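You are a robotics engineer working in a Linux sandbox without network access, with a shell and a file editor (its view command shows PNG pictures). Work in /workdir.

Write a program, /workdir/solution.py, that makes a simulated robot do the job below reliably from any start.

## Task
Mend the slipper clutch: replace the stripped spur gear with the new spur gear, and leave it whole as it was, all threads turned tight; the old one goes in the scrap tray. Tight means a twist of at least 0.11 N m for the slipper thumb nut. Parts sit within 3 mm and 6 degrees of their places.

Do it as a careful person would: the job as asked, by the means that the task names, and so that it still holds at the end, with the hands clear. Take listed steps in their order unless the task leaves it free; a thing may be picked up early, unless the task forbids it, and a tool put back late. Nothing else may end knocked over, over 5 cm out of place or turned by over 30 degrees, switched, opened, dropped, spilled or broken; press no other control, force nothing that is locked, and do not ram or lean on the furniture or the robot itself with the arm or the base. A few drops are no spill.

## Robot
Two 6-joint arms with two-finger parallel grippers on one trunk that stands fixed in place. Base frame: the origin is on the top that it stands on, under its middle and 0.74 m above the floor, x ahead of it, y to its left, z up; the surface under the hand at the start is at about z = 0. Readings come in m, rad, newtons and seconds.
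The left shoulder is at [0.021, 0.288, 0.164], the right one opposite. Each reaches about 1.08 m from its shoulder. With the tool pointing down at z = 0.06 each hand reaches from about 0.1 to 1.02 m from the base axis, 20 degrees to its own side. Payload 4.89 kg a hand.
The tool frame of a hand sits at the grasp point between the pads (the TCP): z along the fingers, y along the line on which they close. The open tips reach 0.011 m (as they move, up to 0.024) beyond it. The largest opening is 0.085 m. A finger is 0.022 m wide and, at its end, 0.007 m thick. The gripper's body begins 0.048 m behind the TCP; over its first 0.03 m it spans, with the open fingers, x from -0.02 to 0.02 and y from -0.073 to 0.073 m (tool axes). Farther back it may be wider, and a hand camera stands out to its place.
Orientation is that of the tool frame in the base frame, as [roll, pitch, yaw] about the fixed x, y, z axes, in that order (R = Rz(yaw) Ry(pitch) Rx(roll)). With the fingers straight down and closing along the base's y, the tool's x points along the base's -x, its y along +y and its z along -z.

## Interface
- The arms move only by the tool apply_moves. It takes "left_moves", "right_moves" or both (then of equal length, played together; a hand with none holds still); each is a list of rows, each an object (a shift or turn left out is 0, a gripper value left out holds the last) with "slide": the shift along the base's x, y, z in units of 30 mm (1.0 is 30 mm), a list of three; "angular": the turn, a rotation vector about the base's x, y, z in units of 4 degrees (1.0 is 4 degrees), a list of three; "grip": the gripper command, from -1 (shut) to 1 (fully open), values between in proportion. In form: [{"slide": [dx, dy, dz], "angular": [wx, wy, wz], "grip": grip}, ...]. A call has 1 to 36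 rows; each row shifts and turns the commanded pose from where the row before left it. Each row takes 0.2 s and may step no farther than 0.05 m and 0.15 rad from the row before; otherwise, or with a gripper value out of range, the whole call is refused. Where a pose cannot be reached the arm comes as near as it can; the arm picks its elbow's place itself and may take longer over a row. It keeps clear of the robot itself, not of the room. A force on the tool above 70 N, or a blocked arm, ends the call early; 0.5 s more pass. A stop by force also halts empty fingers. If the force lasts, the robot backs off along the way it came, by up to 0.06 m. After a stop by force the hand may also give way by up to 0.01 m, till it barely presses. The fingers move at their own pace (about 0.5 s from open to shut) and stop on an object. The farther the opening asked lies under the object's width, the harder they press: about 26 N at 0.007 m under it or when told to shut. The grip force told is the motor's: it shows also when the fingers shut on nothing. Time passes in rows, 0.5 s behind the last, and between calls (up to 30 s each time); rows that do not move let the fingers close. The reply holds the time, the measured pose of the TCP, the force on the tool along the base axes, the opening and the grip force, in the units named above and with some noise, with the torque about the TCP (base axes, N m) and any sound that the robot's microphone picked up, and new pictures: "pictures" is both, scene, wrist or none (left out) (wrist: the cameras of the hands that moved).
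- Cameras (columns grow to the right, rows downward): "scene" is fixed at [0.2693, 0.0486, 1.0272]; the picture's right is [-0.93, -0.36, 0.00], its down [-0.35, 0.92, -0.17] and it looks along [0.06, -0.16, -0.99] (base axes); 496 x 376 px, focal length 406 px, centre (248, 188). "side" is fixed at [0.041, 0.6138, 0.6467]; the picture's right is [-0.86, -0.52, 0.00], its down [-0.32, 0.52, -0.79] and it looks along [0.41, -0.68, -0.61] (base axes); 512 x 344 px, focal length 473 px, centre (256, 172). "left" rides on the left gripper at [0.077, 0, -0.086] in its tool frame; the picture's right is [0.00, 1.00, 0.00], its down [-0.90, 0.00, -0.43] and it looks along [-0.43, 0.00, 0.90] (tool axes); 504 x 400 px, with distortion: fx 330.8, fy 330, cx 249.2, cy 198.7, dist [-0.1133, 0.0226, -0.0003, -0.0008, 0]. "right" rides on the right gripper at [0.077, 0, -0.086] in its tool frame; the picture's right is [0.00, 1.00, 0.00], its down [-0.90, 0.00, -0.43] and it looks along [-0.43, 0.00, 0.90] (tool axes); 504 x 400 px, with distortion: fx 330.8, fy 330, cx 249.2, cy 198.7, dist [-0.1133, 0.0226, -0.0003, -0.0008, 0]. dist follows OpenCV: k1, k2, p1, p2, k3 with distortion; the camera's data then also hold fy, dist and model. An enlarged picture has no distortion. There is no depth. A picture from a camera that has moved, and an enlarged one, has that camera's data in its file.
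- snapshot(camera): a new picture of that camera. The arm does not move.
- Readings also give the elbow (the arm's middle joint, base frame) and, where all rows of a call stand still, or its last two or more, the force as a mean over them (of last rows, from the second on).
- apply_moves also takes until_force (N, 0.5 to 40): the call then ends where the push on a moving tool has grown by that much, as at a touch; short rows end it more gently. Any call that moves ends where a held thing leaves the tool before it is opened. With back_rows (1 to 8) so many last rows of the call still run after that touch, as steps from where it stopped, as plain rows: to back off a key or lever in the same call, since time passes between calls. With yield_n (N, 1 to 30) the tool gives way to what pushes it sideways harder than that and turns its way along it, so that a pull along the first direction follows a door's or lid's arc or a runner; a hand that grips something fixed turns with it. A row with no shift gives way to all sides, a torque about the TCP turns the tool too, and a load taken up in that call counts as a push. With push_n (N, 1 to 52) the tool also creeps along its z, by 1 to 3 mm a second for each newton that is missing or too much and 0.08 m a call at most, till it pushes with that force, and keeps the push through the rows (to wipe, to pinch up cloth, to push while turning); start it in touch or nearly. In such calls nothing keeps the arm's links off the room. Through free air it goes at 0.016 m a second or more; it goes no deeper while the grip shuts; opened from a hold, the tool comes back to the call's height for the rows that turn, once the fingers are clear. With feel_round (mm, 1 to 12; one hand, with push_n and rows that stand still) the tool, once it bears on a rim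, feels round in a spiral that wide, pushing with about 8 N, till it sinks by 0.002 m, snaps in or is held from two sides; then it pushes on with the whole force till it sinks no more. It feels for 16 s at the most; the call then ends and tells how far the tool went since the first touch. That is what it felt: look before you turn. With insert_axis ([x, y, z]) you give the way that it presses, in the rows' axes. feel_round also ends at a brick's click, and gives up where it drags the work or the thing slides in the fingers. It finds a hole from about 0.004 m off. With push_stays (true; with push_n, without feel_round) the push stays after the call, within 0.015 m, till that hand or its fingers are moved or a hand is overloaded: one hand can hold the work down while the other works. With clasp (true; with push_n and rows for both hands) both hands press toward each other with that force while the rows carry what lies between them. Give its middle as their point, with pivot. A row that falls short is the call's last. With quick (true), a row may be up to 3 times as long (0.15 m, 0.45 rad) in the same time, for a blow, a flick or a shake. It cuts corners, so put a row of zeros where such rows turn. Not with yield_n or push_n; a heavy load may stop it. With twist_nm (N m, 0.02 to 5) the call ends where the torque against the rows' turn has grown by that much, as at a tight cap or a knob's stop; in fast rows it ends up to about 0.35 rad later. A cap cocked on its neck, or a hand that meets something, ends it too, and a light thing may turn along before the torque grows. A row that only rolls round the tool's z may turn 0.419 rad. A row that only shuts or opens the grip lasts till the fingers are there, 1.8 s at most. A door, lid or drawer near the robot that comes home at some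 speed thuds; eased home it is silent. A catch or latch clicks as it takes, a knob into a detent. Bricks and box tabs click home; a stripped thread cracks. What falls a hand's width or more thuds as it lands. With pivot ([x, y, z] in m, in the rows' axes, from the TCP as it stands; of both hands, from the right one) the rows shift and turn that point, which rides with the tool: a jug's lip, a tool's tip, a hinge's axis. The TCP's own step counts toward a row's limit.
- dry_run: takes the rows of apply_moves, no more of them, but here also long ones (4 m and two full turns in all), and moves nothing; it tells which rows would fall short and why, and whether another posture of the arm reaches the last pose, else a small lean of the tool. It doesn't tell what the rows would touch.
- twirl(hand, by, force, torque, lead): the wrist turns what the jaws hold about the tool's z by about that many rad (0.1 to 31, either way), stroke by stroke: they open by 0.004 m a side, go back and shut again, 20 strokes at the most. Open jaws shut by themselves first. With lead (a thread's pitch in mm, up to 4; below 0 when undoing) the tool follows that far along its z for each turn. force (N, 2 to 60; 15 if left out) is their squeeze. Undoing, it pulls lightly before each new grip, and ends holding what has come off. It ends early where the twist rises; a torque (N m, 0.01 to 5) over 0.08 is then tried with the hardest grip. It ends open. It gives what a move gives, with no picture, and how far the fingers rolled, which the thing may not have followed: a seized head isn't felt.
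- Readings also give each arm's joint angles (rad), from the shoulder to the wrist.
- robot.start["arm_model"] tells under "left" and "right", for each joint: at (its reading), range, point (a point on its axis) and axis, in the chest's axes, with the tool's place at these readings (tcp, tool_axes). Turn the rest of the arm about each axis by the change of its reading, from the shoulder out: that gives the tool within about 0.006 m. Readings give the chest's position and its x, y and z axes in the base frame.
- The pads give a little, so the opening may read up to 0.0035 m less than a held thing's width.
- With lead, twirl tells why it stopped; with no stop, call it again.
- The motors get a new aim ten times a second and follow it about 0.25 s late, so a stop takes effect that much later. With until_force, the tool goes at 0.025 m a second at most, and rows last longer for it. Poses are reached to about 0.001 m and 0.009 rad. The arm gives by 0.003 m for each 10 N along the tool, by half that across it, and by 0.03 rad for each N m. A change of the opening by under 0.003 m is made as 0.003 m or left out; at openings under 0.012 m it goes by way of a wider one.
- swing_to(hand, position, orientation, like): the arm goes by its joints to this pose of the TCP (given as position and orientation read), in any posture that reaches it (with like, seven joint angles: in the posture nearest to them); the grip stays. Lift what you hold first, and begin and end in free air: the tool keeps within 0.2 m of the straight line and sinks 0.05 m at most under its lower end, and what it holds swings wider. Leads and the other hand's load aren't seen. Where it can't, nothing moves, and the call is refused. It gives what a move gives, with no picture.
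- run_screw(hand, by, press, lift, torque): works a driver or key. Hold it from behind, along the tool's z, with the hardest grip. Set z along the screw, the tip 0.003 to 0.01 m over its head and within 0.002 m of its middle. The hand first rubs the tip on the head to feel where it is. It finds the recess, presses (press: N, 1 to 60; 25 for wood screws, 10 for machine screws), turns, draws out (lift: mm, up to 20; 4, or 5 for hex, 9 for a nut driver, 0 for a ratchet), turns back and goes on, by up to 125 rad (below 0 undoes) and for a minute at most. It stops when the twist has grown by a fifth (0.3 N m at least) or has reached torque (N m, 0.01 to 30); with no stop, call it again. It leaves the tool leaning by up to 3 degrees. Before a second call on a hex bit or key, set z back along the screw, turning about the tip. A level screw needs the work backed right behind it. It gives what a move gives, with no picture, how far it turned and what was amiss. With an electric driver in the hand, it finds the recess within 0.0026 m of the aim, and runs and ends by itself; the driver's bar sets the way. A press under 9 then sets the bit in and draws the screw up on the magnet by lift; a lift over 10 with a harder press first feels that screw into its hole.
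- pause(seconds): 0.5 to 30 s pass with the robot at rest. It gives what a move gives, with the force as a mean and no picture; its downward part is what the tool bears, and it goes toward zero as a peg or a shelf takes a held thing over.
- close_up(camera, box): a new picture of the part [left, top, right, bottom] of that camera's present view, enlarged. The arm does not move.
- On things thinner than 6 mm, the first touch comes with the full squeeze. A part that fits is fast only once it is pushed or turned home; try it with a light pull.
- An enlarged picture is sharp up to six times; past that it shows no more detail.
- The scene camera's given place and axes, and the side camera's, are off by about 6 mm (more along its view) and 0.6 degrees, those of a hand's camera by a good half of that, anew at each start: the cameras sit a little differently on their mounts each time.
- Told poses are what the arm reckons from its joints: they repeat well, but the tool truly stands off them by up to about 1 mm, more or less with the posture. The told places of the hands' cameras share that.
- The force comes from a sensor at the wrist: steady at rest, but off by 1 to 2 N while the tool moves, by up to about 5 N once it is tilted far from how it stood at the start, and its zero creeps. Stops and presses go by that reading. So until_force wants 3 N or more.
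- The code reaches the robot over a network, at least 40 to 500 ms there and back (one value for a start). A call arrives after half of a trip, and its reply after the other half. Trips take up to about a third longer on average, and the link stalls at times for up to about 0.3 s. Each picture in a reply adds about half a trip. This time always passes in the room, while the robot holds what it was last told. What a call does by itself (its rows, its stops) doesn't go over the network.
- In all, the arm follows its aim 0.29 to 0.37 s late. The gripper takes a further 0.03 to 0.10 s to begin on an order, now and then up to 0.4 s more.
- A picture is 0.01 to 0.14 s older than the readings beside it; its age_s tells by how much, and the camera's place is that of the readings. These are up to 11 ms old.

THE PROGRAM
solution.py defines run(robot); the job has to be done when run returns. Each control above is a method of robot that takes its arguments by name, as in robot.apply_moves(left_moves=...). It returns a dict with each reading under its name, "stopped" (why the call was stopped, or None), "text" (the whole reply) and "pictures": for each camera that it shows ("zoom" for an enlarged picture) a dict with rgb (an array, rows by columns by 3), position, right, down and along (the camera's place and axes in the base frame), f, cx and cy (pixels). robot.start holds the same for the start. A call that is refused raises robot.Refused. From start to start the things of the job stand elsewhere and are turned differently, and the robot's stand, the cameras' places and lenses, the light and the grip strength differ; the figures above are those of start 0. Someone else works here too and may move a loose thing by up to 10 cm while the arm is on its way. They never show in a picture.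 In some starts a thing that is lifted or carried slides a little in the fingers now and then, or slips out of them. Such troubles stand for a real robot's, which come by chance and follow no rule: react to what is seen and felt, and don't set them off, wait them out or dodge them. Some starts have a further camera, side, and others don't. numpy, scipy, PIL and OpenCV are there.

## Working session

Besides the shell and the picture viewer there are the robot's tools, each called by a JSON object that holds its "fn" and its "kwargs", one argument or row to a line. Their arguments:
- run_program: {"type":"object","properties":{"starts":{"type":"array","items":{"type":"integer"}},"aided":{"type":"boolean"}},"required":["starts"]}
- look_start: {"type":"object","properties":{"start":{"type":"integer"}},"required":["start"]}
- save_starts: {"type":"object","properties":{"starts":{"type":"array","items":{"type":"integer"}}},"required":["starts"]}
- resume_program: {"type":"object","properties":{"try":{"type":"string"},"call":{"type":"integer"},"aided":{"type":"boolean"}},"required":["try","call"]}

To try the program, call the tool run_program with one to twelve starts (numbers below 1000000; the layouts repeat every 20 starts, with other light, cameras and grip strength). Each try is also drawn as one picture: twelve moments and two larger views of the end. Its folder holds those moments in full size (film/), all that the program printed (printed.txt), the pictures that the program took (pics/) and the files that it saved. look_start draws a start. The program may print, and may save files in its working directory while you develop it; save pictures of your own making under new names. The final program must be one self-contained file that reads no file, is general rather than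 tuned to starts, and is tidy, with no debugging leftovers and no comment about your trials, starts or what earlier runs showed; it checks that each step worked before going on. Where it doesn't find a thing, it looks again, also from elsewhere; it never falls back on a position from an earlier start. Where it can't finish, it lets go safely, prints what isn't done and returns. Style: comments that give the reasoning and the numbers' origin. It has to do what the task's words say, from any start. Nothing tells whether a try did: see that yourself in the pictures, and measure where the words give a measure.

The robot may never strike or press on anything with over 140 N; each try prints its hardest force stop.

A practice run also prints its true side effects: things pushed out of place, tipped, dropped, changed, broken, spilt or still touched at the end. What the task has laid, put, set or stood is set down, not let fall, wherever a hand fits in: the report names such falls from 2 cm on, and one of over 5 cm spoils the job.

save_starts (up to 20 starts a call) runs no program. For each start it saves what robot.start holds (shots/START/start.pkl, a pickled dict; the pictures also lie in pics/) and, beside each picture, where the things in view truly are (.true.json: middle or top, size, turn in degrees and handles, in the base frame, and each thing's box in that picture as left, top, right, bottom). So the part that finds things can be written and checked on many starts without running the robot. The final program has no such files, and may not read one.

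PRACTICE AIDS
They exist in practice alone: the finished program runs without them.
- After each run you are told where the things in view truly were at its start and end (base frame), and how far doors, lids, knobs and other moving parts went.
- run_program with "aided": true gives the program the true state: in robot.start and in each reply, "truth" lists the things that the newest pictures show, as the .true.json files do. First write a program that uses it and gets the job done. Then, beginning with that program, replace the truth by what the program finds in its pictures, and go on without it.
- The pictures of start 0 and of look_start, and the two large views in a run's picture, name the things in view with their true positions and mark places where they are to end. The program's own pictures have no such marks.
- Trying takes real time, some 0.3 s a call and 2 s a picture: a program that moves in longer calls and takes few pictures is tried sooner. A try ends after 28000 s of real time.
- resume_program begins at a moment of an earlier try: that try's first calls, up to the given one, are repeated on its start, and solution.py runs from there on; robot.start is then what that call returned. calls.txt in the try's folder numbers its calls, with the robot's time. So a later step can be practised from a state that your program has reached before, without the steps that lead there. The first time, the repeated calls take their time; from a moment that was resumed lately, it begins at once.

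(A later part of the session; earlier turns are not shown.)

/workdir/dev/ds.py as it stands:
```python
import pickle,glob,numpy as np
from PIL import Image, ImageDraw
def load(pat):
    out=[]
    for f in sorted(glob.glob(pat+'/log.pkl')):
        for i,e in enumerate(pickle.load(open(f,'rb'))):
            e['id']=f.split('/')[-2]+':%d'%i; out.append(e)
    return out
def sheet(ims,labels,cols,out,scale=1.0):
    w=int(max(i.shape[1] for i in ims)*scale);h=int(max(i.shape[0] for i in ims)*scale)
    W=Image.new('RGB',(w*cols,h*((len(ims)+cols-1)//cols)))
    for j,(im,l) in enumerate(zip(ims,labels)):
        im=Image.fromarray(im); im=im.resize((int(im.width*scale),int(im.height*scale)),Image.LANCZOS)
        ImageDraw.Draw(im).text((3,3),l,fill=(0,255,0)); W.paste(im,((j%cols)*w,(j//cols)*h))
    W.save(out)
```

View /tmp/a.png

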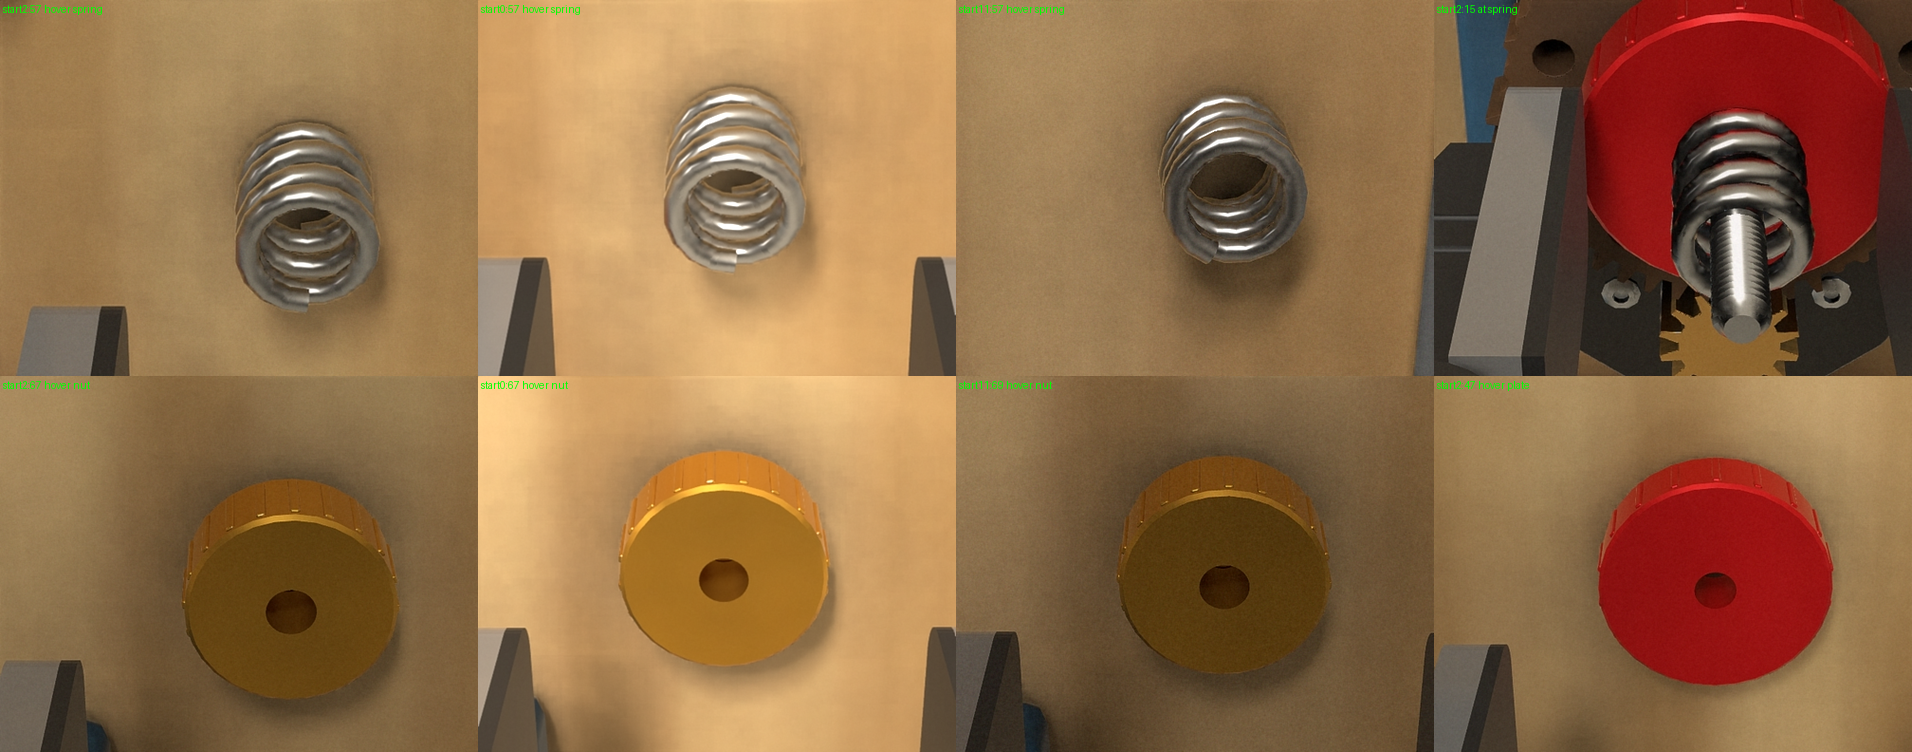

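```bash
cd /workdir && cat > dev/vis.py <<'E'
from dataclasses import dataclass, replace

import cv2
import numpy as np
from scipy.optimize import least_squares
from scipy.spatial.transform import Rotation as Rot

MM = 1e-3
DEG = np.pi / 180
UP = np.array([0.0, 0.0, 1.0])


def unit(v):
    return v / np.linalg.norm(v)


def angle(a, b):
    return np.arccos(np.clip(unit(a) @ unit(b), -1, 1))


class View:
    def __init__(self, picture, mount_error=np.zeros(6)):
        self.picture = picture
        self.rgb = picture.get("rgb")
        told = np.column_stack([picture["right"], picture["down"], picture["along"]])
        self.origin = picture["position"] + told @ mount_error[:3]
        self.axes = told @ Rot.from_rotvec(mount_error[3:]).as_matrix()
        self.focal = np.array([picture["f"], picture.get("fy", picture["f"])])
        self.centre = np.array([picture["cx"], picture["cy"]])
        self.dist = np.array(picture.get("dist", np.zeros(5)), float)
        self._edges = {}

    def project(self, points):
        local = (points - self.origin) @ self.axes
        xy = local[..., :2] / np.maximum(local[..., 2:], 1e-3)
        if self.dist.any():
            r2 = np.minimum((xy ** 2).sum(-1, keepdims=True), 2.0)
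            xy = xy * (1 + r2 * (self.dist[0] + r2 * (self.dist[1] + r2 * self.dist[4])))
        return xy * self.focal + self.centre

    def on_plane(self, pixel, z):
        xy = cv2.undistortPoints(((pixel - self.centre) / self.focal).reshape(1, 1, 2), np.eye(3), self.dist)
        ray = self.axes @ np.append(xy.ravel(), 1.0)
        return self.origin + ray * (z - self.origin[2]) / ray[2]

    def scale(self, point):
        return self.focal[0] / ((point - self.origin) @ self.axes[:, 2])

    def edges(self, blur):
        if 0 not in self._edges:
            image = cv2.GaussianBlur(np.log(self.rgb.astype(np.float32) + 20), (0, 0), 1.2)
            grey = image.mean(2, keepdims=True)
            image = 0.5 * grey + 1.5 * (image - grey)
            gx, gy = cv2.Sobel(image, -1, 1, 0), cv2.Sobel(image, -1, 0, 1)
            field = np.dstack([(gx * gx - gy * gy).sum(2), (2 * gx * gy).sum(2)])
            strength = np.sqrt(np.linalg.norm(field, axis=2)) + 1e-6
            ceiling = cv2.dilate(strength, np.ones((5, 5))) ** 2 + (3 * np.median(strength)) ** 2
            self._edges[0] = field / ceiling[..., None]
        key = max(round(blur), 1)
        if key not in self._edges:
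            self._edges[key] = cv2.GaussianBlur(self._edges[0], (0, 0), key) * np.hypot(1, key / 1.1)
        return self._edges[key]


def lookup(image, pixels):
    pixels = np.asarray(pixels, np.float32)
    return cv2.remap(image, pixels if pixels.ndim == 3 else pixels[None], None, cv2.INTER_LINEAR)


def ring(radius, z, count, centre=(0, 0)):
    a = np.arange(count) * 2 * np.pi / count
    points = np.column_stack([centre[0] + radius * np.cos(a), centre[1] + radius * np.sin(a), np.full(count, z)])
    return np.hstack([points, np.column_stack([-np.sin(a), np.cos(a), np.zeros(count)])])


@dataclass(frozen=True)
class Shape:
    width: float
    height: float
    drums: tuple
    bore: float
    holes: int = 0

    def outline(self, eye):
        face = np.sign(eye[2]) * self.height / 2
        if self.holes:
            spots = ring(HOLE_CIRCLE, 0, self.holes)[:, :2]
            return np.vstack([ring(HOLE_RADIUS, face, 10, s) for s in spots] + [ring(self.bore, face, 14)])
        parts = [ring(self.bore, face, 24)] if self.bore else []
        for radius, low, high in self.drums:
            parts += [ring(radius, low, 44), ring(radius, high, 44)]
            off = np.hypot(eye[0], eye[1])
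            if off > radius:
                for a in np.arctan2(eye[1], eye[0]) + np.array([1, -1]) * np.arccos(radius / off):
                    count = int((high - low) * off / np.linalg.norm(eye) / (1.2 * MM))
                    parts += [[[radius * np.cos(a), radius * np.sin(a), z, 0, 0, 1]]
                              for z in np.linspace(low, high, count + 2)[1:-1]]
        lines = np.vstack(parts)
        p, d = lines[:, :3], eye - lines[:, :3]
        hidden = np.zeros(len(p), bool)
        for radius, low, high in self.drums:
            ends = np.sort((np.array([[low + 0.2 * MM], [high - 0.2 * MM]]) - p[:, 2]) / d[:, 2], axis=0).clip(0)
            t = np.clip(-(p * d)[:, :2].sum(1) / (d * d)[:, :2].sum(1), *ends)
            hidden |= (ends[1] > ends[0]) & (np.linalg.norm((p + t[:, None] * d)[:, :2], axis=1) < radius - 0.2 * MM)
        return lines[~hidden]


HOLE_CIRCLE, HOLE_RADIUS = 19.1 * MM, 2.0 * MM
GEAR = Shape(0.051, 0.008, ((0.0255, -0.004, 0.004),), 0.00275, holes=10)
SHAPES = {
    "nut": Shape(0.024, 0.014, ((0.012, -0.0023, 0.0063), (0.007, -0.007, -0.003)), 0.00275),
    "spring": Shape(0.014, 0.014, ((0.007, -0.0055, 0.0055),), 0.0046),
    "plate": Shape(0.032, 0.009, ((0.016, -0.0038, 0.0038),), 0.00275),
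    "old": GEAR, "new": GEAR,
    "hub": Shape(0.032, 0.004, ((0.016, 0.0015, 0.002),), 0),
}


@dataclass(frozen=True)
class Pose:
    p: np.ndarray
    R: Rot = Rot.identity()
    score: float = 0.0

    @property
    def axis(self):
        return self.R.apply(UP)


def match(shape, views, pose, steps, blur):
    turns = (Rot.from_rotvec(steps[:, 3:] * [1, 1, 0]) * Rot.from_rotvec(steps[:, 5:] * UP)).as_matrix()
    frames = pose.R.as_matrix() @ turns
    total = 0
    for view in views:
        lines = shape.outline(pose.R.inv().apply(view.origin - pose.p))
        points = lines[:, :3] @ frames.transpose(0, 2, 1) + (pose.p + steps[:, :3])[:, None]
        here = view.project(points)
        way = view.project(points + 0.1 * MM * lines[:, 3:] @ frames.transpose(0, 2, 1)) - here
        u, v = way[..., 0], way[..., 1]
        field = lookup(view.edges(blur * view.scale(pose.p)), here)
        fits = (field[..., 0] * (v * v - u * u) - field[..., 1] * 2 * u * v) / (u * u + v * v + 1e-9)
        total = total + fits.clip(-0.3, 1.2).mean(1)
    return total / len(views)


def moved(pose, step, score=0.0):
    return Pose(pose.p + step[:3], pose.R * Rot.from_rotvec(step[3:] * [1, 1, 0]) * Rot.from_rotvec(step[5] * UP), score)


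def fit(shape, views, pose, reach, rise=0.0, tilt=0.0, spin=0.0):
    rng = np.random.default_rng(0)
    span = np.array([reach, reach, rise, tilt, tilt, spin])
    grain = np.array([1.2 * MM] * 2 + [3 * MM] + [2.5 * MM / shape.width * 4] * 2 + [2.4 * MM / shape.width])
    count = int(np.clip(2 * np.prod(np.maximum(2 * span / grain, 1)), 200, 6000))
    steps = rng.uniform(-1, 1, (count, 6)) * span
    best = steps[np.argsort(-match(shape, views, pose, steps, 0.7 * MM))[:3]]
    results = []
    for mean in best:
        cov = np.diag(np.minimum(span, grain) ** 2)
        for blur in np.geomspace(0.6, 0.15, 8) * MM:
            steps = np.clip(rng.multivariate_normal(mean, cov, 100), -span, span)
            elite = steps[np.argsort(-match(shape, views, pose, steps, blur))[:12]]
            cov = 0.25 * cov + 0.75 * (elite - mean).T @ (elite - mean) / len(elite)
            mean = elite.mean(0)
        found = moved(pose, mean)
        results.append(replace(found, score=float(match(shape, views, found, np.zeros((1, 6)), 0.15 * MM)[0])))
    return max(results, key=lambda r: r.score)
E
cat >> dev/ds.py <<'E'
NAMES={'nut':'slipper thumb nut','spring':'slipper spring','plate':'slipper plate','old':'stripped spur gear','new':'new spur gear','tray':'scrap tray'}
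def overlay(view,shape,pose,col=(0,255,0)):
    import cv2
    im=view.rgb.copy()
    L=shape.outline(pose.R.inv().apply(view.origin-pose.p))
    for u in view.project(pose.R.apply(L[:,:3])+pose.p):
        cv2.circle(im,(int(round(u[0]*16)),int(round(u[1]*16))),20,col,-1,cv2.LINE_AA,4)
    return im
E
cat > /tmp/v.py <<'E'
import sys,time; sys.path.insert(0,'dev')
from ds import *
from vis import *
d=load('runs/011_start2')
g=lambda D,t,n,k=0:[e for e in D if e['tag']==t and e['n']==n][k]
ims=[];lb=[]
for e in [g(d,'cal','nut',0),g(d,'cal','nut',3),g(d,'held','nut'),g(d,'hover','nut'),g(d,'high','spring'),g(d,'hover','spring'),g(d,'held','spring',1),g(d,'hover','plate'),g(d,'high','plate'),g(d,'high','old'),g(d,'put','old'),g(d,'hover','new')]:
    n=e['n']; v=View(e['zoom']); P=np.array(e['truth'][NAMES[n]]['centre']); t=time.process_time()
    r=fit(SHAPES[n],[v],Pose(P),0.008,0.006,0,18*DEG if SHAPES[n].holes else 0)
    ims.append(overlay(v,SHAPES[n],r)); lb.append('%s %s %.2f %s %.2fs'%(e['tag'],n,r.score,np.round((r.p-P)*1000,1),time.process_time()-t))
print('\n'.join(lb))
sheet(ims,lb,4,'/tmp/a.png',0.95)
E
python3 /tmp/v.py
```

```text
cal nut 0.67 [ 5.5 -0.6  2.3] 0.17s
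cal nut 0.64 [4.8 2.2 1.3] 0.13s
held nut 0.63 [-4.4 -1.6  0.8] 0.13s
hover nut 0.68 [ 5.6 -1.5  1.3] 0.13s
high spring 0.56 [ 6.1 -4.8 -6. ] 0.14s
hover spring 0.71 [ 6.2 -5.2 -6. ] 0.14s
held spring 0.56 [ 5.7 -7.2 -6. ] 0.14s
hover plate 0.75 [ 5.6 -1.6  0.1] 0.11s
high plate 0.69 [ 5.9 -0.9  0.8] 0.11s
high old 0.67 [5.4 0.5 4.2] 0.28s
put old 0.80 [-0.7  4.3  3.7] 0.20s
hover new 0.74 [5.3 0.5 3.6] 0.20s
```

View /tmp/a.png

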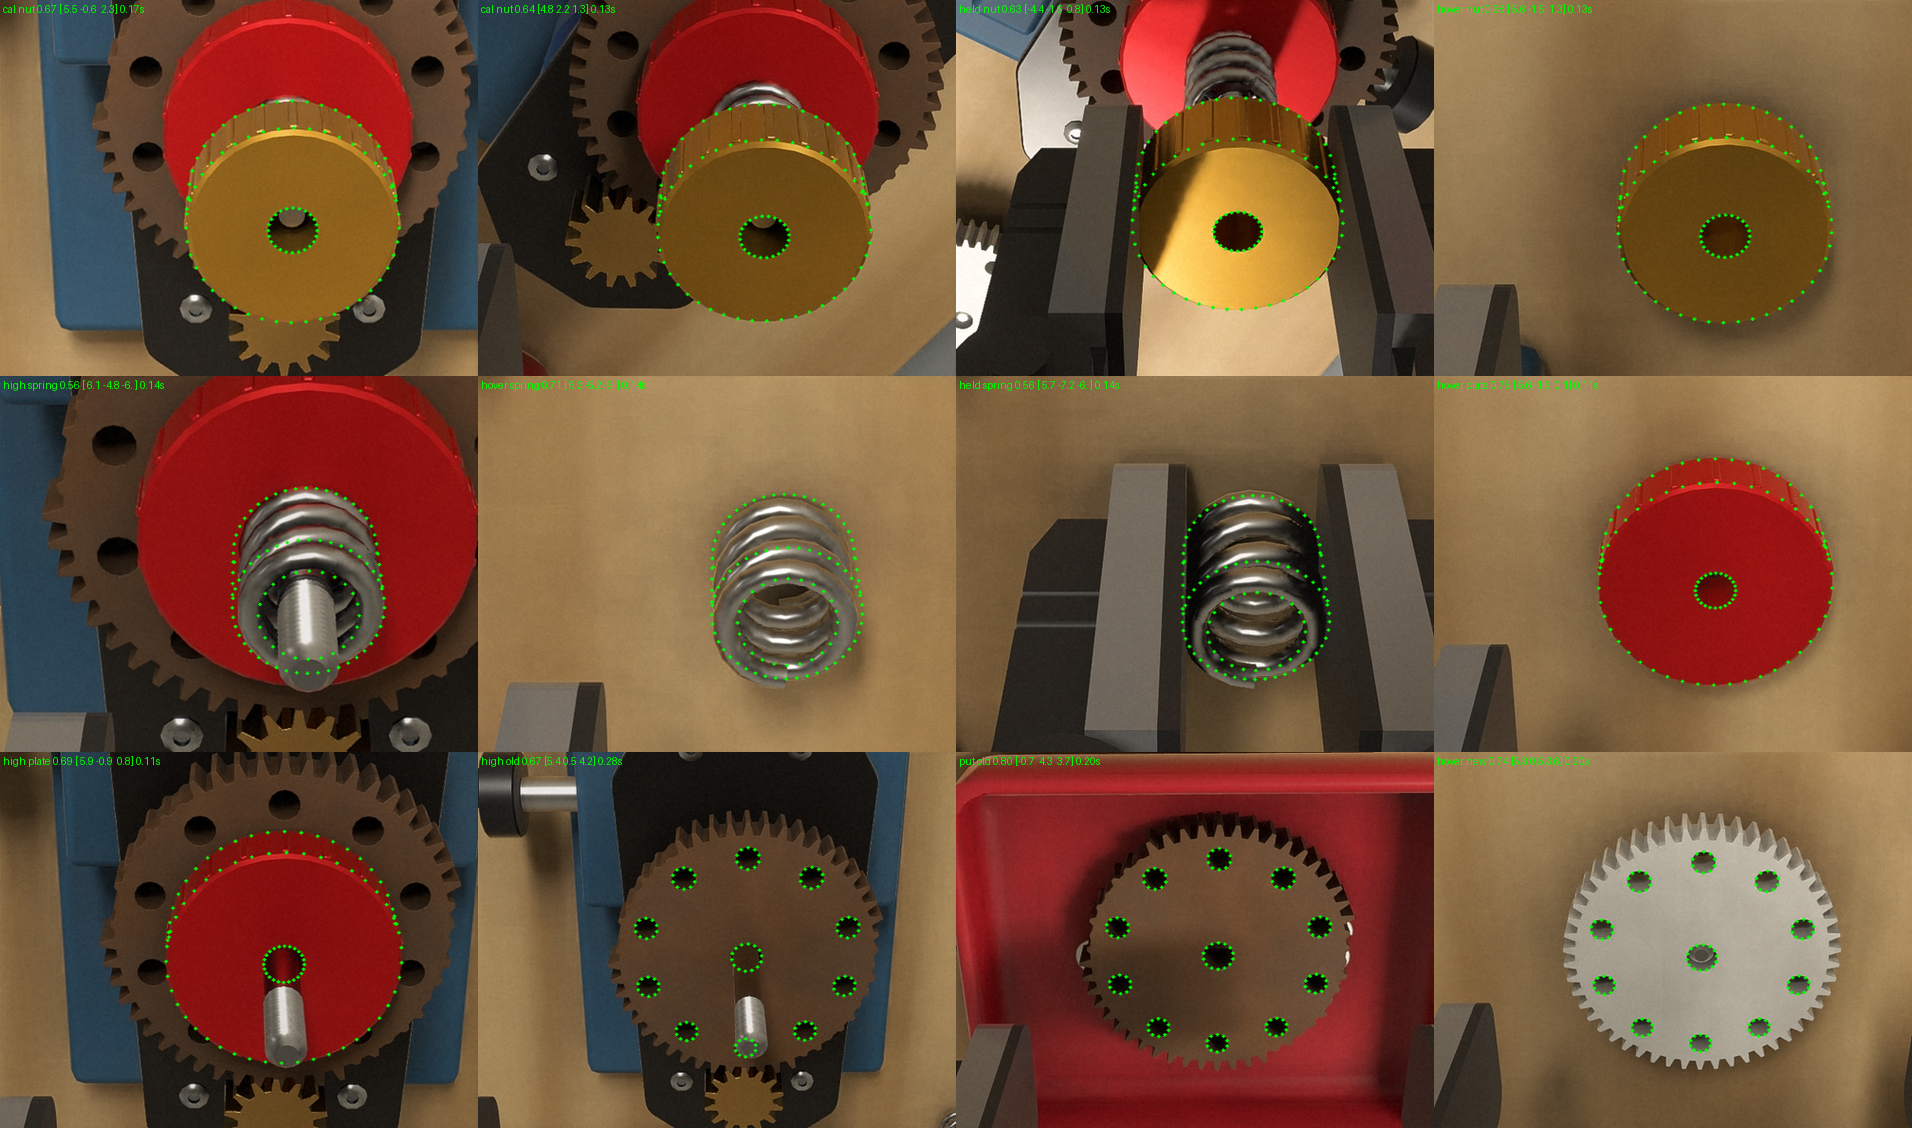

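```bash
cd /workdir && cat >> dev/vis.py <<'E'


def solve_mount(sightings, top):
    def misses(x):
        point = np.append(x[6:], top[2])
        views = [(View(picture, x[:6]), pixel) for picture, pixel in sightings]
        off = [(view.project(point) - pixel) / view.scale(point) / (0.15 * MM) for view, pixel in views]
        return np.concatenate(off + [x[:3] / (5 * MM), x[3:6] / (0.4 * DEG)])
    answer = least_squares(misses, np.append(np.zeros(6), top[:2]), x_scale=MM, loss="soft_l1")
    return answer.x[:6], np.append(answer.x[6:], top[2]), np.abs(answer.fun[:-6]).max() * 0.15 * MM
E
cat > dev/cal.py <<'E'
import sys,time,glob,pickle; sys.path.insert(0,'dev')
from ds import *
from vis import *
np.set_printoptions(precision=2,suppress=True,linewidth=200)
C={}
for run in sorted(glob.glob('runs/011*')+glob.glob('runs/009*')):
    d=load(run); S=[];sc=[]
    for e in d:
        if e['tag']=='cal':
            v=View(e['zoom']); P=np.array(e['truth'][NAMES['nut']]['centre'])
            r=fit(SHAPES['nut'],[v],Pose(P),0.012,0.010); sc.append(r.score)
            S.append((e['zoom'],v.project(r.p+0.007*UP)))
    if len(S)<5: print(run,len(S)); continue
    m,top,res=solve_mount(S,np.append(P[:2],0.126)); C[run]=m
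    print(run,m[:3]/MM,m[3:]/DEG,(top-P)[:2]/MM,'%.2f'%(res/MM),np.array(sc))
pickle.dump(C,open('dev/cal.pkl','wb'))
E
python3 dev/cal.py
```

```text
runs/009_start18 [-2.37 -0.48  7.51] [ 0.01 -0.18  0.06] [0.23 0.49] 0.25 [0.72 0.78 0.78 0.68 0.76 0.56 0.71]
runs/009_start3 [1.1  0.6  1.73] [ 0.27 -0.11  0.08] [ 0.38 -0.31] 0.19 [0.75 0.78 0.74 0.72 0.74 0.54 0.72]
runs/009_start4 [ 0.47 -2.41 -4.68] [0.05 0.28 0.08] [0.14 0.3 ] 0.20 [0.76 0.78 0.77 0.72 0.72 0.51 0.72]
runs/009_start5 [2.32 0.1  5.01] [-0.11 -0.14  0.07] [0.09 0.35] 0.26 [0.72 0.76 0.74 0.71 0.72 0.54 0.7 ]
runs/011_start0 [-0.37  1.31 -2.2 ] [ 0.08 -0.37  0.06] [-0.56  0.54] 0.16 [0.74 0.78 0.76 0.72 0.76 0.72 0.71]
runs/011_start1 [2.81 3.39 3.87] [ 0.11 -0.22  0.16] [-0.08  0.33] 0.22 [0.72 0.75 0.75 0.7  0.73 0.69 0.71]
runs/011_start10 [-0.29  0.94  0.61] [ 0.24  0.02 -0.49] [-0.29  0.05] 0.15 [0.73 0.8  0.79 0.74 0.8  0.74 0.75]
runs/011_start11 [-2.66  0.83 -1.61] [ 0.04  0.05 -0.01] [0.35 0.41] 0.30 [0.67 0.74 0.72 0.65 0.7  0.64 0.68]
runs/011_start12 [-3.42  2.98 -1.03] [ 0.03 -0.1   0.02] [-0.15  0.12] 0.19 [0.74 0.76 0.74 0.68 0.72 0.67 0.72]
runs/011_start13 [ 0.45  2.06 -3.96] [-0.1  -0.22  0.05] [0.18 0.03] 0.17 [0.7  0.75 0.72 0.7  0.72 0.69 0.7 ]
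runs/011_start14 [ 1.49  3.68 -7.96] [ 0.28 -0.12  0.12] [-0.63 -0.23] 0.25 [0.76 0.77 0.78 0.73 0.77 0.74 0.74]
runs/011_start16 [ 1.23  1.74 -6.06] [-0.03 -0.31 -0.15] [-0.33 -0.05] 0.12 [0.73 0.78 0.76 0.72 0.74 0.72 0.73]
runs/011_start17 [ 0.25 -2.49 -4.63] [ 0.2  -0.33  0.36] [-0.37 -0.33] 0.29 [0.72 0.75 0.74 0.72 0.72 0.71 0.7 ]
runs/011_start2 [-4.8  -1.76  0.26] [-0.2  -0.13 -0.08] [ 0.33 -0.31] 0.12 [0.68 0.73 0.72 0.64 0.71 0.65 0.69]
runs/011_start7 [-4.24 -0.82  0.25] [ 0.2  -0.11 -0.04] [ 0.24 -0.34] 0.10 [0.71 0.78 0.77 0.67 0.78 0.7  0.72]
runs/011_start9 [ 0.75 -1.95  5.83] [ 0.04 -0.08 -0.12] [-0.05  0.4 ] 0.24 [0.71 0.75 0.74 0.7  0.73 0.71 0.7 ]
```

```bash
cd /workdir && cat > dev/dims.py <<'E'
import sys,time,glob,pickle; sys.path.insert(0,'dev')
from ds import *
import vis
from vis import *
from scipy.optimize import minimize
np.set_printoptions(precision=2,suppress=True,linewidth=200)
C=pickle.load(open('dev/cal.pkl','rb'))
D=[]
for run in list(C)[4:]:
    for e in load(run):
        if e['zoom'] is not None and e['tag'] in('high','hover','cal','put','hub','done'): e['m']=C[run]; e['full']=None; D.append(e)
ZB={'nut':0.016,'spring':0.016,'plate':0.0135,'new':0.02,'old':0.016}; ZS={'nut':0.119,'spring':0.105,'plate':0.0935,'new':0.085,'old':0.085}
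def mk(n,x):
    x=x*MM
    if n=='nut': return Shape(0.024,0.014,((x[0],x[1],x[2]),(0.007,-0.007,-0.003)),x[3])
    if n=='plate': return Shape(0.032,0.009,((x[0],x[1],x[2]),),x[3])
    if n=='spring': return Shape(0.014,2*x[4],((x[0],x[1],x[2]),),x[3])
    if n=='hub': return Shape(0.032,0.004,((x[0],x[1],0.002),),0)
    vis.HOLE_CIRCLE,vis.HOLE_RADIUS=x[0],x[1]
    return Shape(0.051,0.008,((0.0255,-0.004,0.004),),x[2],10)
for n,x in [('nut',[11.8,-2.3,6.3,2.75]),('plate',[15.8,-3.8,3.8,2.75]),('spring',[6.7,-5.5,5.5,4.4,6]),('new',[19.1,2,2.75]),('hub',[16,1.5])]:
    x=np.array(x,float)
    E=[e for e in D if (e['n']==n and e['tag']!='done') or (n=='hub' and e['tag']=='hub')]
    E=E[::max(1,len(E)//24)]
    V=[View(e['zoom'],e['m']) for e in E]; P=[]
    for e in E:
        p=np.array(e['truth'][NAMES.get(n,'clamped gearbox')]['centre'])
        if n=='hub': p=p+[0.008,0.004,0]; p[2]=0.079
        else: p[2]=ZB[n] if p[2]<0.05 else ZS[n]
        P.append(p)
    R=[Pose(p) for p in P]
    for it in range(3):
        sh=mk(n,x); R=[fit(sh,[v],r,0.003 if it==0 else 0.001,0,0,18*DEG if sh.holes else 0) for v,r in zip(V,R)]
        f=lambda x:-np.mean([match(mk(n,x),[v],r,np.zeros((1,6)),0.15*MM)[0] for v,r in zip(V,R)])
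        o=minimize(f,x,method='Nelder-Mead',options=dict(initial_simplex=np.vstack([x,x+0.25*np.eye(len(x))]),maxfev=60)); x=o.x
        err=np.array([r.p-p for r,p in zip(R,P)])/MM
        print(n,x,'%.3f'%o.fun,err.mean(0),err.std(0),flush=True)
E
time python3 dev/dims.py
```

```text
nut [12.   -2.32  6.63  2.82] -0.696 [-0.12  0.16  0.  ] [0.33 0.36 0.  ]
nut [12.02 -2.33  6.59  2.83] -0.717 [-0.09  0.12  0.  ] [0.34 0.35 0.  ]
nut [12.02 -2.37  6.55  2.83] -0.721 [-0.09  0.11  0.  ] [0.34 0.35 0.  ]
plate [15.94 -4.01  4.16  2.79] -0.777 [-0.12  0.18  0.  ] [0.57 0.5  0.  ]
plate [15.95 -4.04  4.11  2.81] -0.786 [-0.12  0.14  0.  ] [0.56 0.49 0.  ]
plate [15.96 -4.1   4.08  2.82] -0.788 [-0.12  0.13  0.  ] [0.56 0.49 0.  ]
spring [ 6.56 -5.3   5.71  4.45  5.61] -0.561 [0.09 0.34 0.  ] [0.5  0.56 0.  ]
spring [ 6.31 -5.97  6.15  4.47  5.9 ] -0.634 [-0.01  0.18  0.  ] [0.48 0.46 0.  ]
spring [ 6.3  -5.76  5.89  4.82  5.57] -0.697 [-0.09 -0.04  0.  ] [0.52 0.42 0.  ]
new [19.51  2.07  2.81] -0.754 [-0.16  0.16  0.  ] [0.4  0.34 0.  ]
new [19.51  2.07  2.81] -0.767 [-0.17  0.09  0.  ] [0.4  0.33 0.  ]
new [19.51  2.08  2.82] -0.767 [-0.16  0.09  0.  ] [0.4  0.33 0.  ]
hub [16.04  1.75] -0.716 [-0.23  0.08  0.  ] [0.41 0.35 0.  ]
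hub [16.04  1.85] -0.726 [-0.23  0.13  0.  ] [0.4  0.35 0.  ]
hub [16.04  1.92] -0.730 [-0.23  0.16  0.  ] [0.4  0.35 0.  ]
real	0m31.888s
user	0m30.051s
sys	0m1.896s
```

```bash
cd /workdir && cat > /tmp/v.py <<'E'
import sys,json,glob; sys.path.insert(0,'dev')
from ds import *
ims=[];lb=[]
for s in range(20):
    st=pickle.load(open(f'shots/{s}/start.pkl','rb'))
    T=json.load(open(glob.glob(f'shots/{s}/pics/*scene*.true.json')[0]))
    if isinstance(T,dict): T=T.get('things',T)
    T={t['name']:t for t in T if 'centre' in t}
    print(s,T['repair board']['centre'][:2],T['repair board']['yaw'],'leaf',T['leaflet']['centre'][:2],T['leaflet']['yaw'],st['left_position'],st['right_position'],list(st['pictures']))
    ims.append(st['pictures']['scene']['rgb']); lb.append(str(s))
sheet(ims,lb,5,'/tmp/a.png',0.72)
print(st.keys()); print(st['arm_model']['left'])
E
python3 /tmp/v.py
```

```text
Traceback (most recent call last):
  File "/tmp/v.py", line 9, in <module>
    print(s,T['repair board']['centre'][:2],T['repair board']['yaw'],'leaf',T['leaflet']['centre'][:2],T['leaflet']['yaw'],st['left_position'],st['right_position'],list(st['pictures']))
            ~^^^^^^^^^^^^^^^^
KeyError: 'repair board'
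```

View /tmp/a.png

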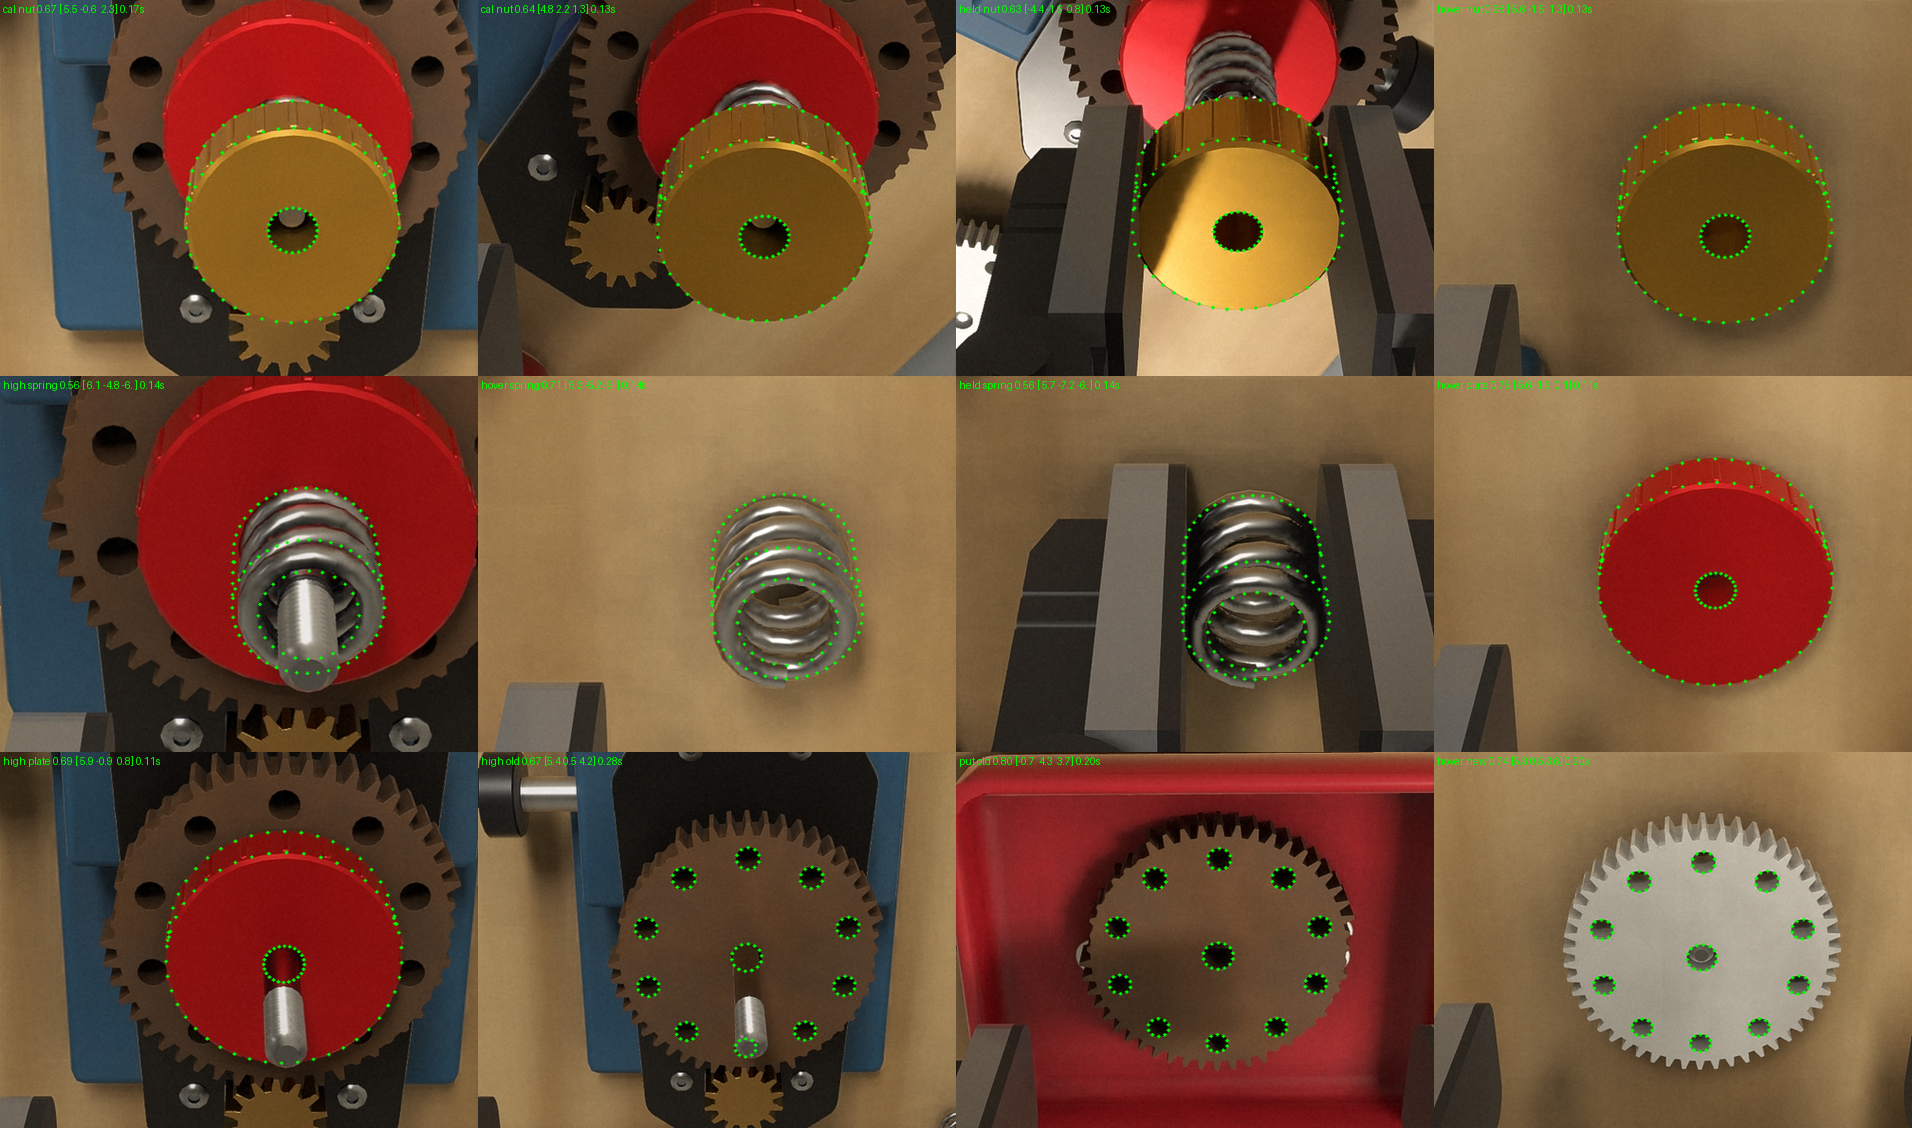

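```bash
cd /workdir && cat > /tmp/v.py <<'E'
import sys,json,glob; sys.path.insert(0,'dev')
from ds import *
ims=[];lb=[];TR={}
for s in range(20):
    st=pickle.load(open(f'shots/{s}/start.pkl','rb')); T={}
    for f in glob.glob(f'shots/{s}/pics/*.true.json'):
        t=json.load(open(f))
        if isinstance(t,dict): t=t.get('things',t)
        T.update({x['name']:x for x in t if 'centre' in x})
    S=np.array(T['clamped gearbox']['centre'][:2])+[0.008,0.004]; TR[s]=S
    print(s,S.round(3),T['clamped gearbox']['yaw'],'leaf',T['leaflet']['centre'][:2],T['leaflet']['yaw'],st['left_position'],st['right_position'],len(st['pictures']))
    ims.append(st['pictures']['scene']['rgb']); lb.append(str(s))
pickle.dump(TR,open('dev/S.pkl','wb'))
sheet(ims,lb,5,'/tmp/a.png',0.68)
print(st.keys()); print(st['arm_model']['left'])
E
python3 /tmp/v.py
```

```text
0 [ 0.262 -0.018] -90.0 leaf [0.517, 0.057] -88.0 [0.5438, 0.1364, 0.3425] [0.5636, -0.2792, 0.3137] 4
1 [ 0.212 -0.018] -90.0 leaf [0.473, -0.026] -96.0 [0.4637, 0.1015, 0.3687] [0.5467, -0.3641, 0.2872] 4
2 [0.312 0.082] -90.0 leaf [0.559, 0.176] -85.0 [0.5853, 0.4799, 0.3904] [0.5473, -0.123, 0.2913] 4Traceback (most recent call last):
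  File "/tmp/v.py", line 10, in <module>
    S=np.array(T['clamped gearbox']['centre'][:2])+[0.008,0.004]; TR[s]=S
               ~^^^^^^^^^^^^^^^^^^^
KeyError: 'clamped gearbox'
```

```bash
cd /workdir && python3 - <<'E'
import re
s=open('/tmp/v.py').read()
s=s.replace("S=np.array(T['clamped gearbox']['centre'][:2])+[0.008,0.004]","S=np.array(T['clamped gearbox']['centre'][:2])+[0.008,0.004] if 'clamped gearbox' in T else np.array(T['stripped spur gear']['centre'][:2]) if 'stripped spur gear' in T else np.array(T['scrap tray']['centre'][:2])+[0,0.16]").replace("T['clamped gearbox']['yaw']","T.get('clamped gearbox',{}).get('yaw')")
open('/tmp/v.py','w').write(s)
E
python3 /tmp/v.py
```

```text
0 [ 0.262 -0.018] -90.0 leaf [0.517, 0.057] -88.0 [0.5438, 0.1364, 0.3425] [0.5636, -0.2792, 0.3137] 4
1 [ 0.212 -0.018] -90.0 leaf [0.473, -0.026] -96.0 [0.4637, 0.1015, 0.3687] [0.5467, -0.3641, 0.2872] 4
2 [0.312 0.082] -90.0 leaf [0.559, 0.176] -85.0 [0.5853, 0.4799, 0.3904] [0.5473, -0.123, 0.2913] 4
3 [ 0.212 -0.068] None leaf [0.469, -0.166] -97.0 [0.5598, 0.0354, 0.3152] [0.5354, -0.5132, 0.3541] 4
4 [ 0.162 -0.018] -90.0 leaf [0.435, 0.084] -103.0 [0.4645, 0.0978, 0.3439] [0.472, -0.303, 0.3771] 4
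5 [0.162 0.082] -90.0 leaf [0.451, 0.085] -86.0 [0.5105, 0.5041, 0.3811] [0.4749, 0.0151, 0.2871] 4
6 [0.162 0.032] -90.0 leaf [0.425, 0.037] -84.0 [0.4958, 0.2623, 0.3602] [0.4709, -0.0611, 0.2826] 4
7 [ 0.262 -0.018] -90.0 leaf [0.547, 0.012] -94.0 [0.5472, 0.1236, 0.3352] [0.4915, -0.2699, 0.3608] 4
8 [0.162 0.032] None leaf [0.411, 0.147] -84.0 [0.4949, 0.2639, 0.3474] [0.4699, -0.0719, 0.3762] 4
9 [0.262 0.032] -90.0 leaf [0.493, 0.123] -93.0 [0.5109, 0.2321, 0.3879] [0.4648, -0.0956, 0.3876] 4
10 [ 0.312 -0.018] -90.0 leaf [0.535, 0.083] -92.0 [0.5338, 0.1727, 0.3066] [0.5144, -0.3162, 0.2854] 4
11 [0.312 0.082] -90.0 leaf [0.581, 0.149] -78.0 [0.4512, 0.4143, 0.3833] [0.5551, -0.077, 0.3713] 4
12 [0.212 0.082] None leaf [0.461, 0.152] -96.0 [0.4679, 0.4049, 0.3542] [0.558, -0.0542, 0.3085] 4
13 [0.262 0.082] -90.0 leaf [0.537, 0.02] -99.0 [0.6111, 0.4553, 0.3391] [0.388, -0.0097, 0.3779] 4
14 [0.262 0.082] -90.0 leaf [0.494, 0.152] -87.0 [0.618, 0.5166, 0.3247] [0.3876, -0.0201, 0.3767] 4
15 [0.212 0.082] -90.0 leaf [0.464, 0.134] -88.0 [0.4472, 0.4866, 0.284] [0.474, -0.0243, 0.2835] 4
16 [ 0.262 -0.068] -90.0 leaf [0.491, -0.195] -93.0 [0.552, 0.1009, 0.3072] [0.5388, -0.365, 0.3835] 4
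17 [0.312 0.032] -90.0 leaf [0.536, 0.016] -93.0 [0.515, 0.223, 0.3645] [0.517, -0.2177, 0.3256] 4
18 [ 0.312 -0.068] -90.0 leaf [0.592, -0.091] -97.0 [0.4599, 0.1185, 0.3784] [0.5625, -0.3805, 0.3172] 4
19 [0.212 0.082] None leaf [0.48, 0.048] -90.0 [0.5133, 0.4316, 0.3422] [0.5579, -0.0601, 0.3463] 4
dict_keys(['stopped', 'text', 't', 'left_position', 'left_orientation', 'left_contact_force', 'left_ft_torque', 'left_opening', 'left_gripper_force', 'left_joint angles', 'left_elbow', 'right_position', 'right_orientation', 'right_contact_force', 'right_ft_torque', 'right_opening', 'right_gripper_force', 'right_joint angles', 'right_elbow', 'chest position', 'chest axes', 'pictures', 'arm_model'])
{'at': [-0.32638, -0.13823, 0.0, 1.71095, 1.57167, 1.5694, -0.32515], 'range': [[-2.96706, 2.96706], [-1.65806, 1.95477], [0.0, 0.0], [0.03491, 2.86234], [-1.15192, 4.76475], [-2.96706, 2.96706], [-3.05433, 3.05433]], 'point': [[0.06, 0.42, 0.0], [0.1043, 0.2893, 0.0], [0.1043, 0.2893, 0.0], [0.0067, 0.3946, 0.421], [0.378, 0.5203, 0.4203], [0.4188, 0.4, 0.4203], [0.5134, 0.4319, 0.3202]], 'axis': [[0.0, 0.0, -1.0], [-0.3207, 0.9472, 0.0], [0.0, 0.0, 0.0], [-0.3207, 0.9472, 0.0], [0.3207, -0.9472, 0.0], [0.9472, 0.3207, -0.0009], [0.0004, 0.0016, 1.0]], 'slides': [False, False, False, False, False, False, False], 'tcp': [0.5134, 0.4317, 0.1781], 'tool_axes': [[-1.0, -0.0014, 0.0004], [-0.0014, 1.0, -0.0016], [-0.0004, -0.0016, -1.0]]}
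```

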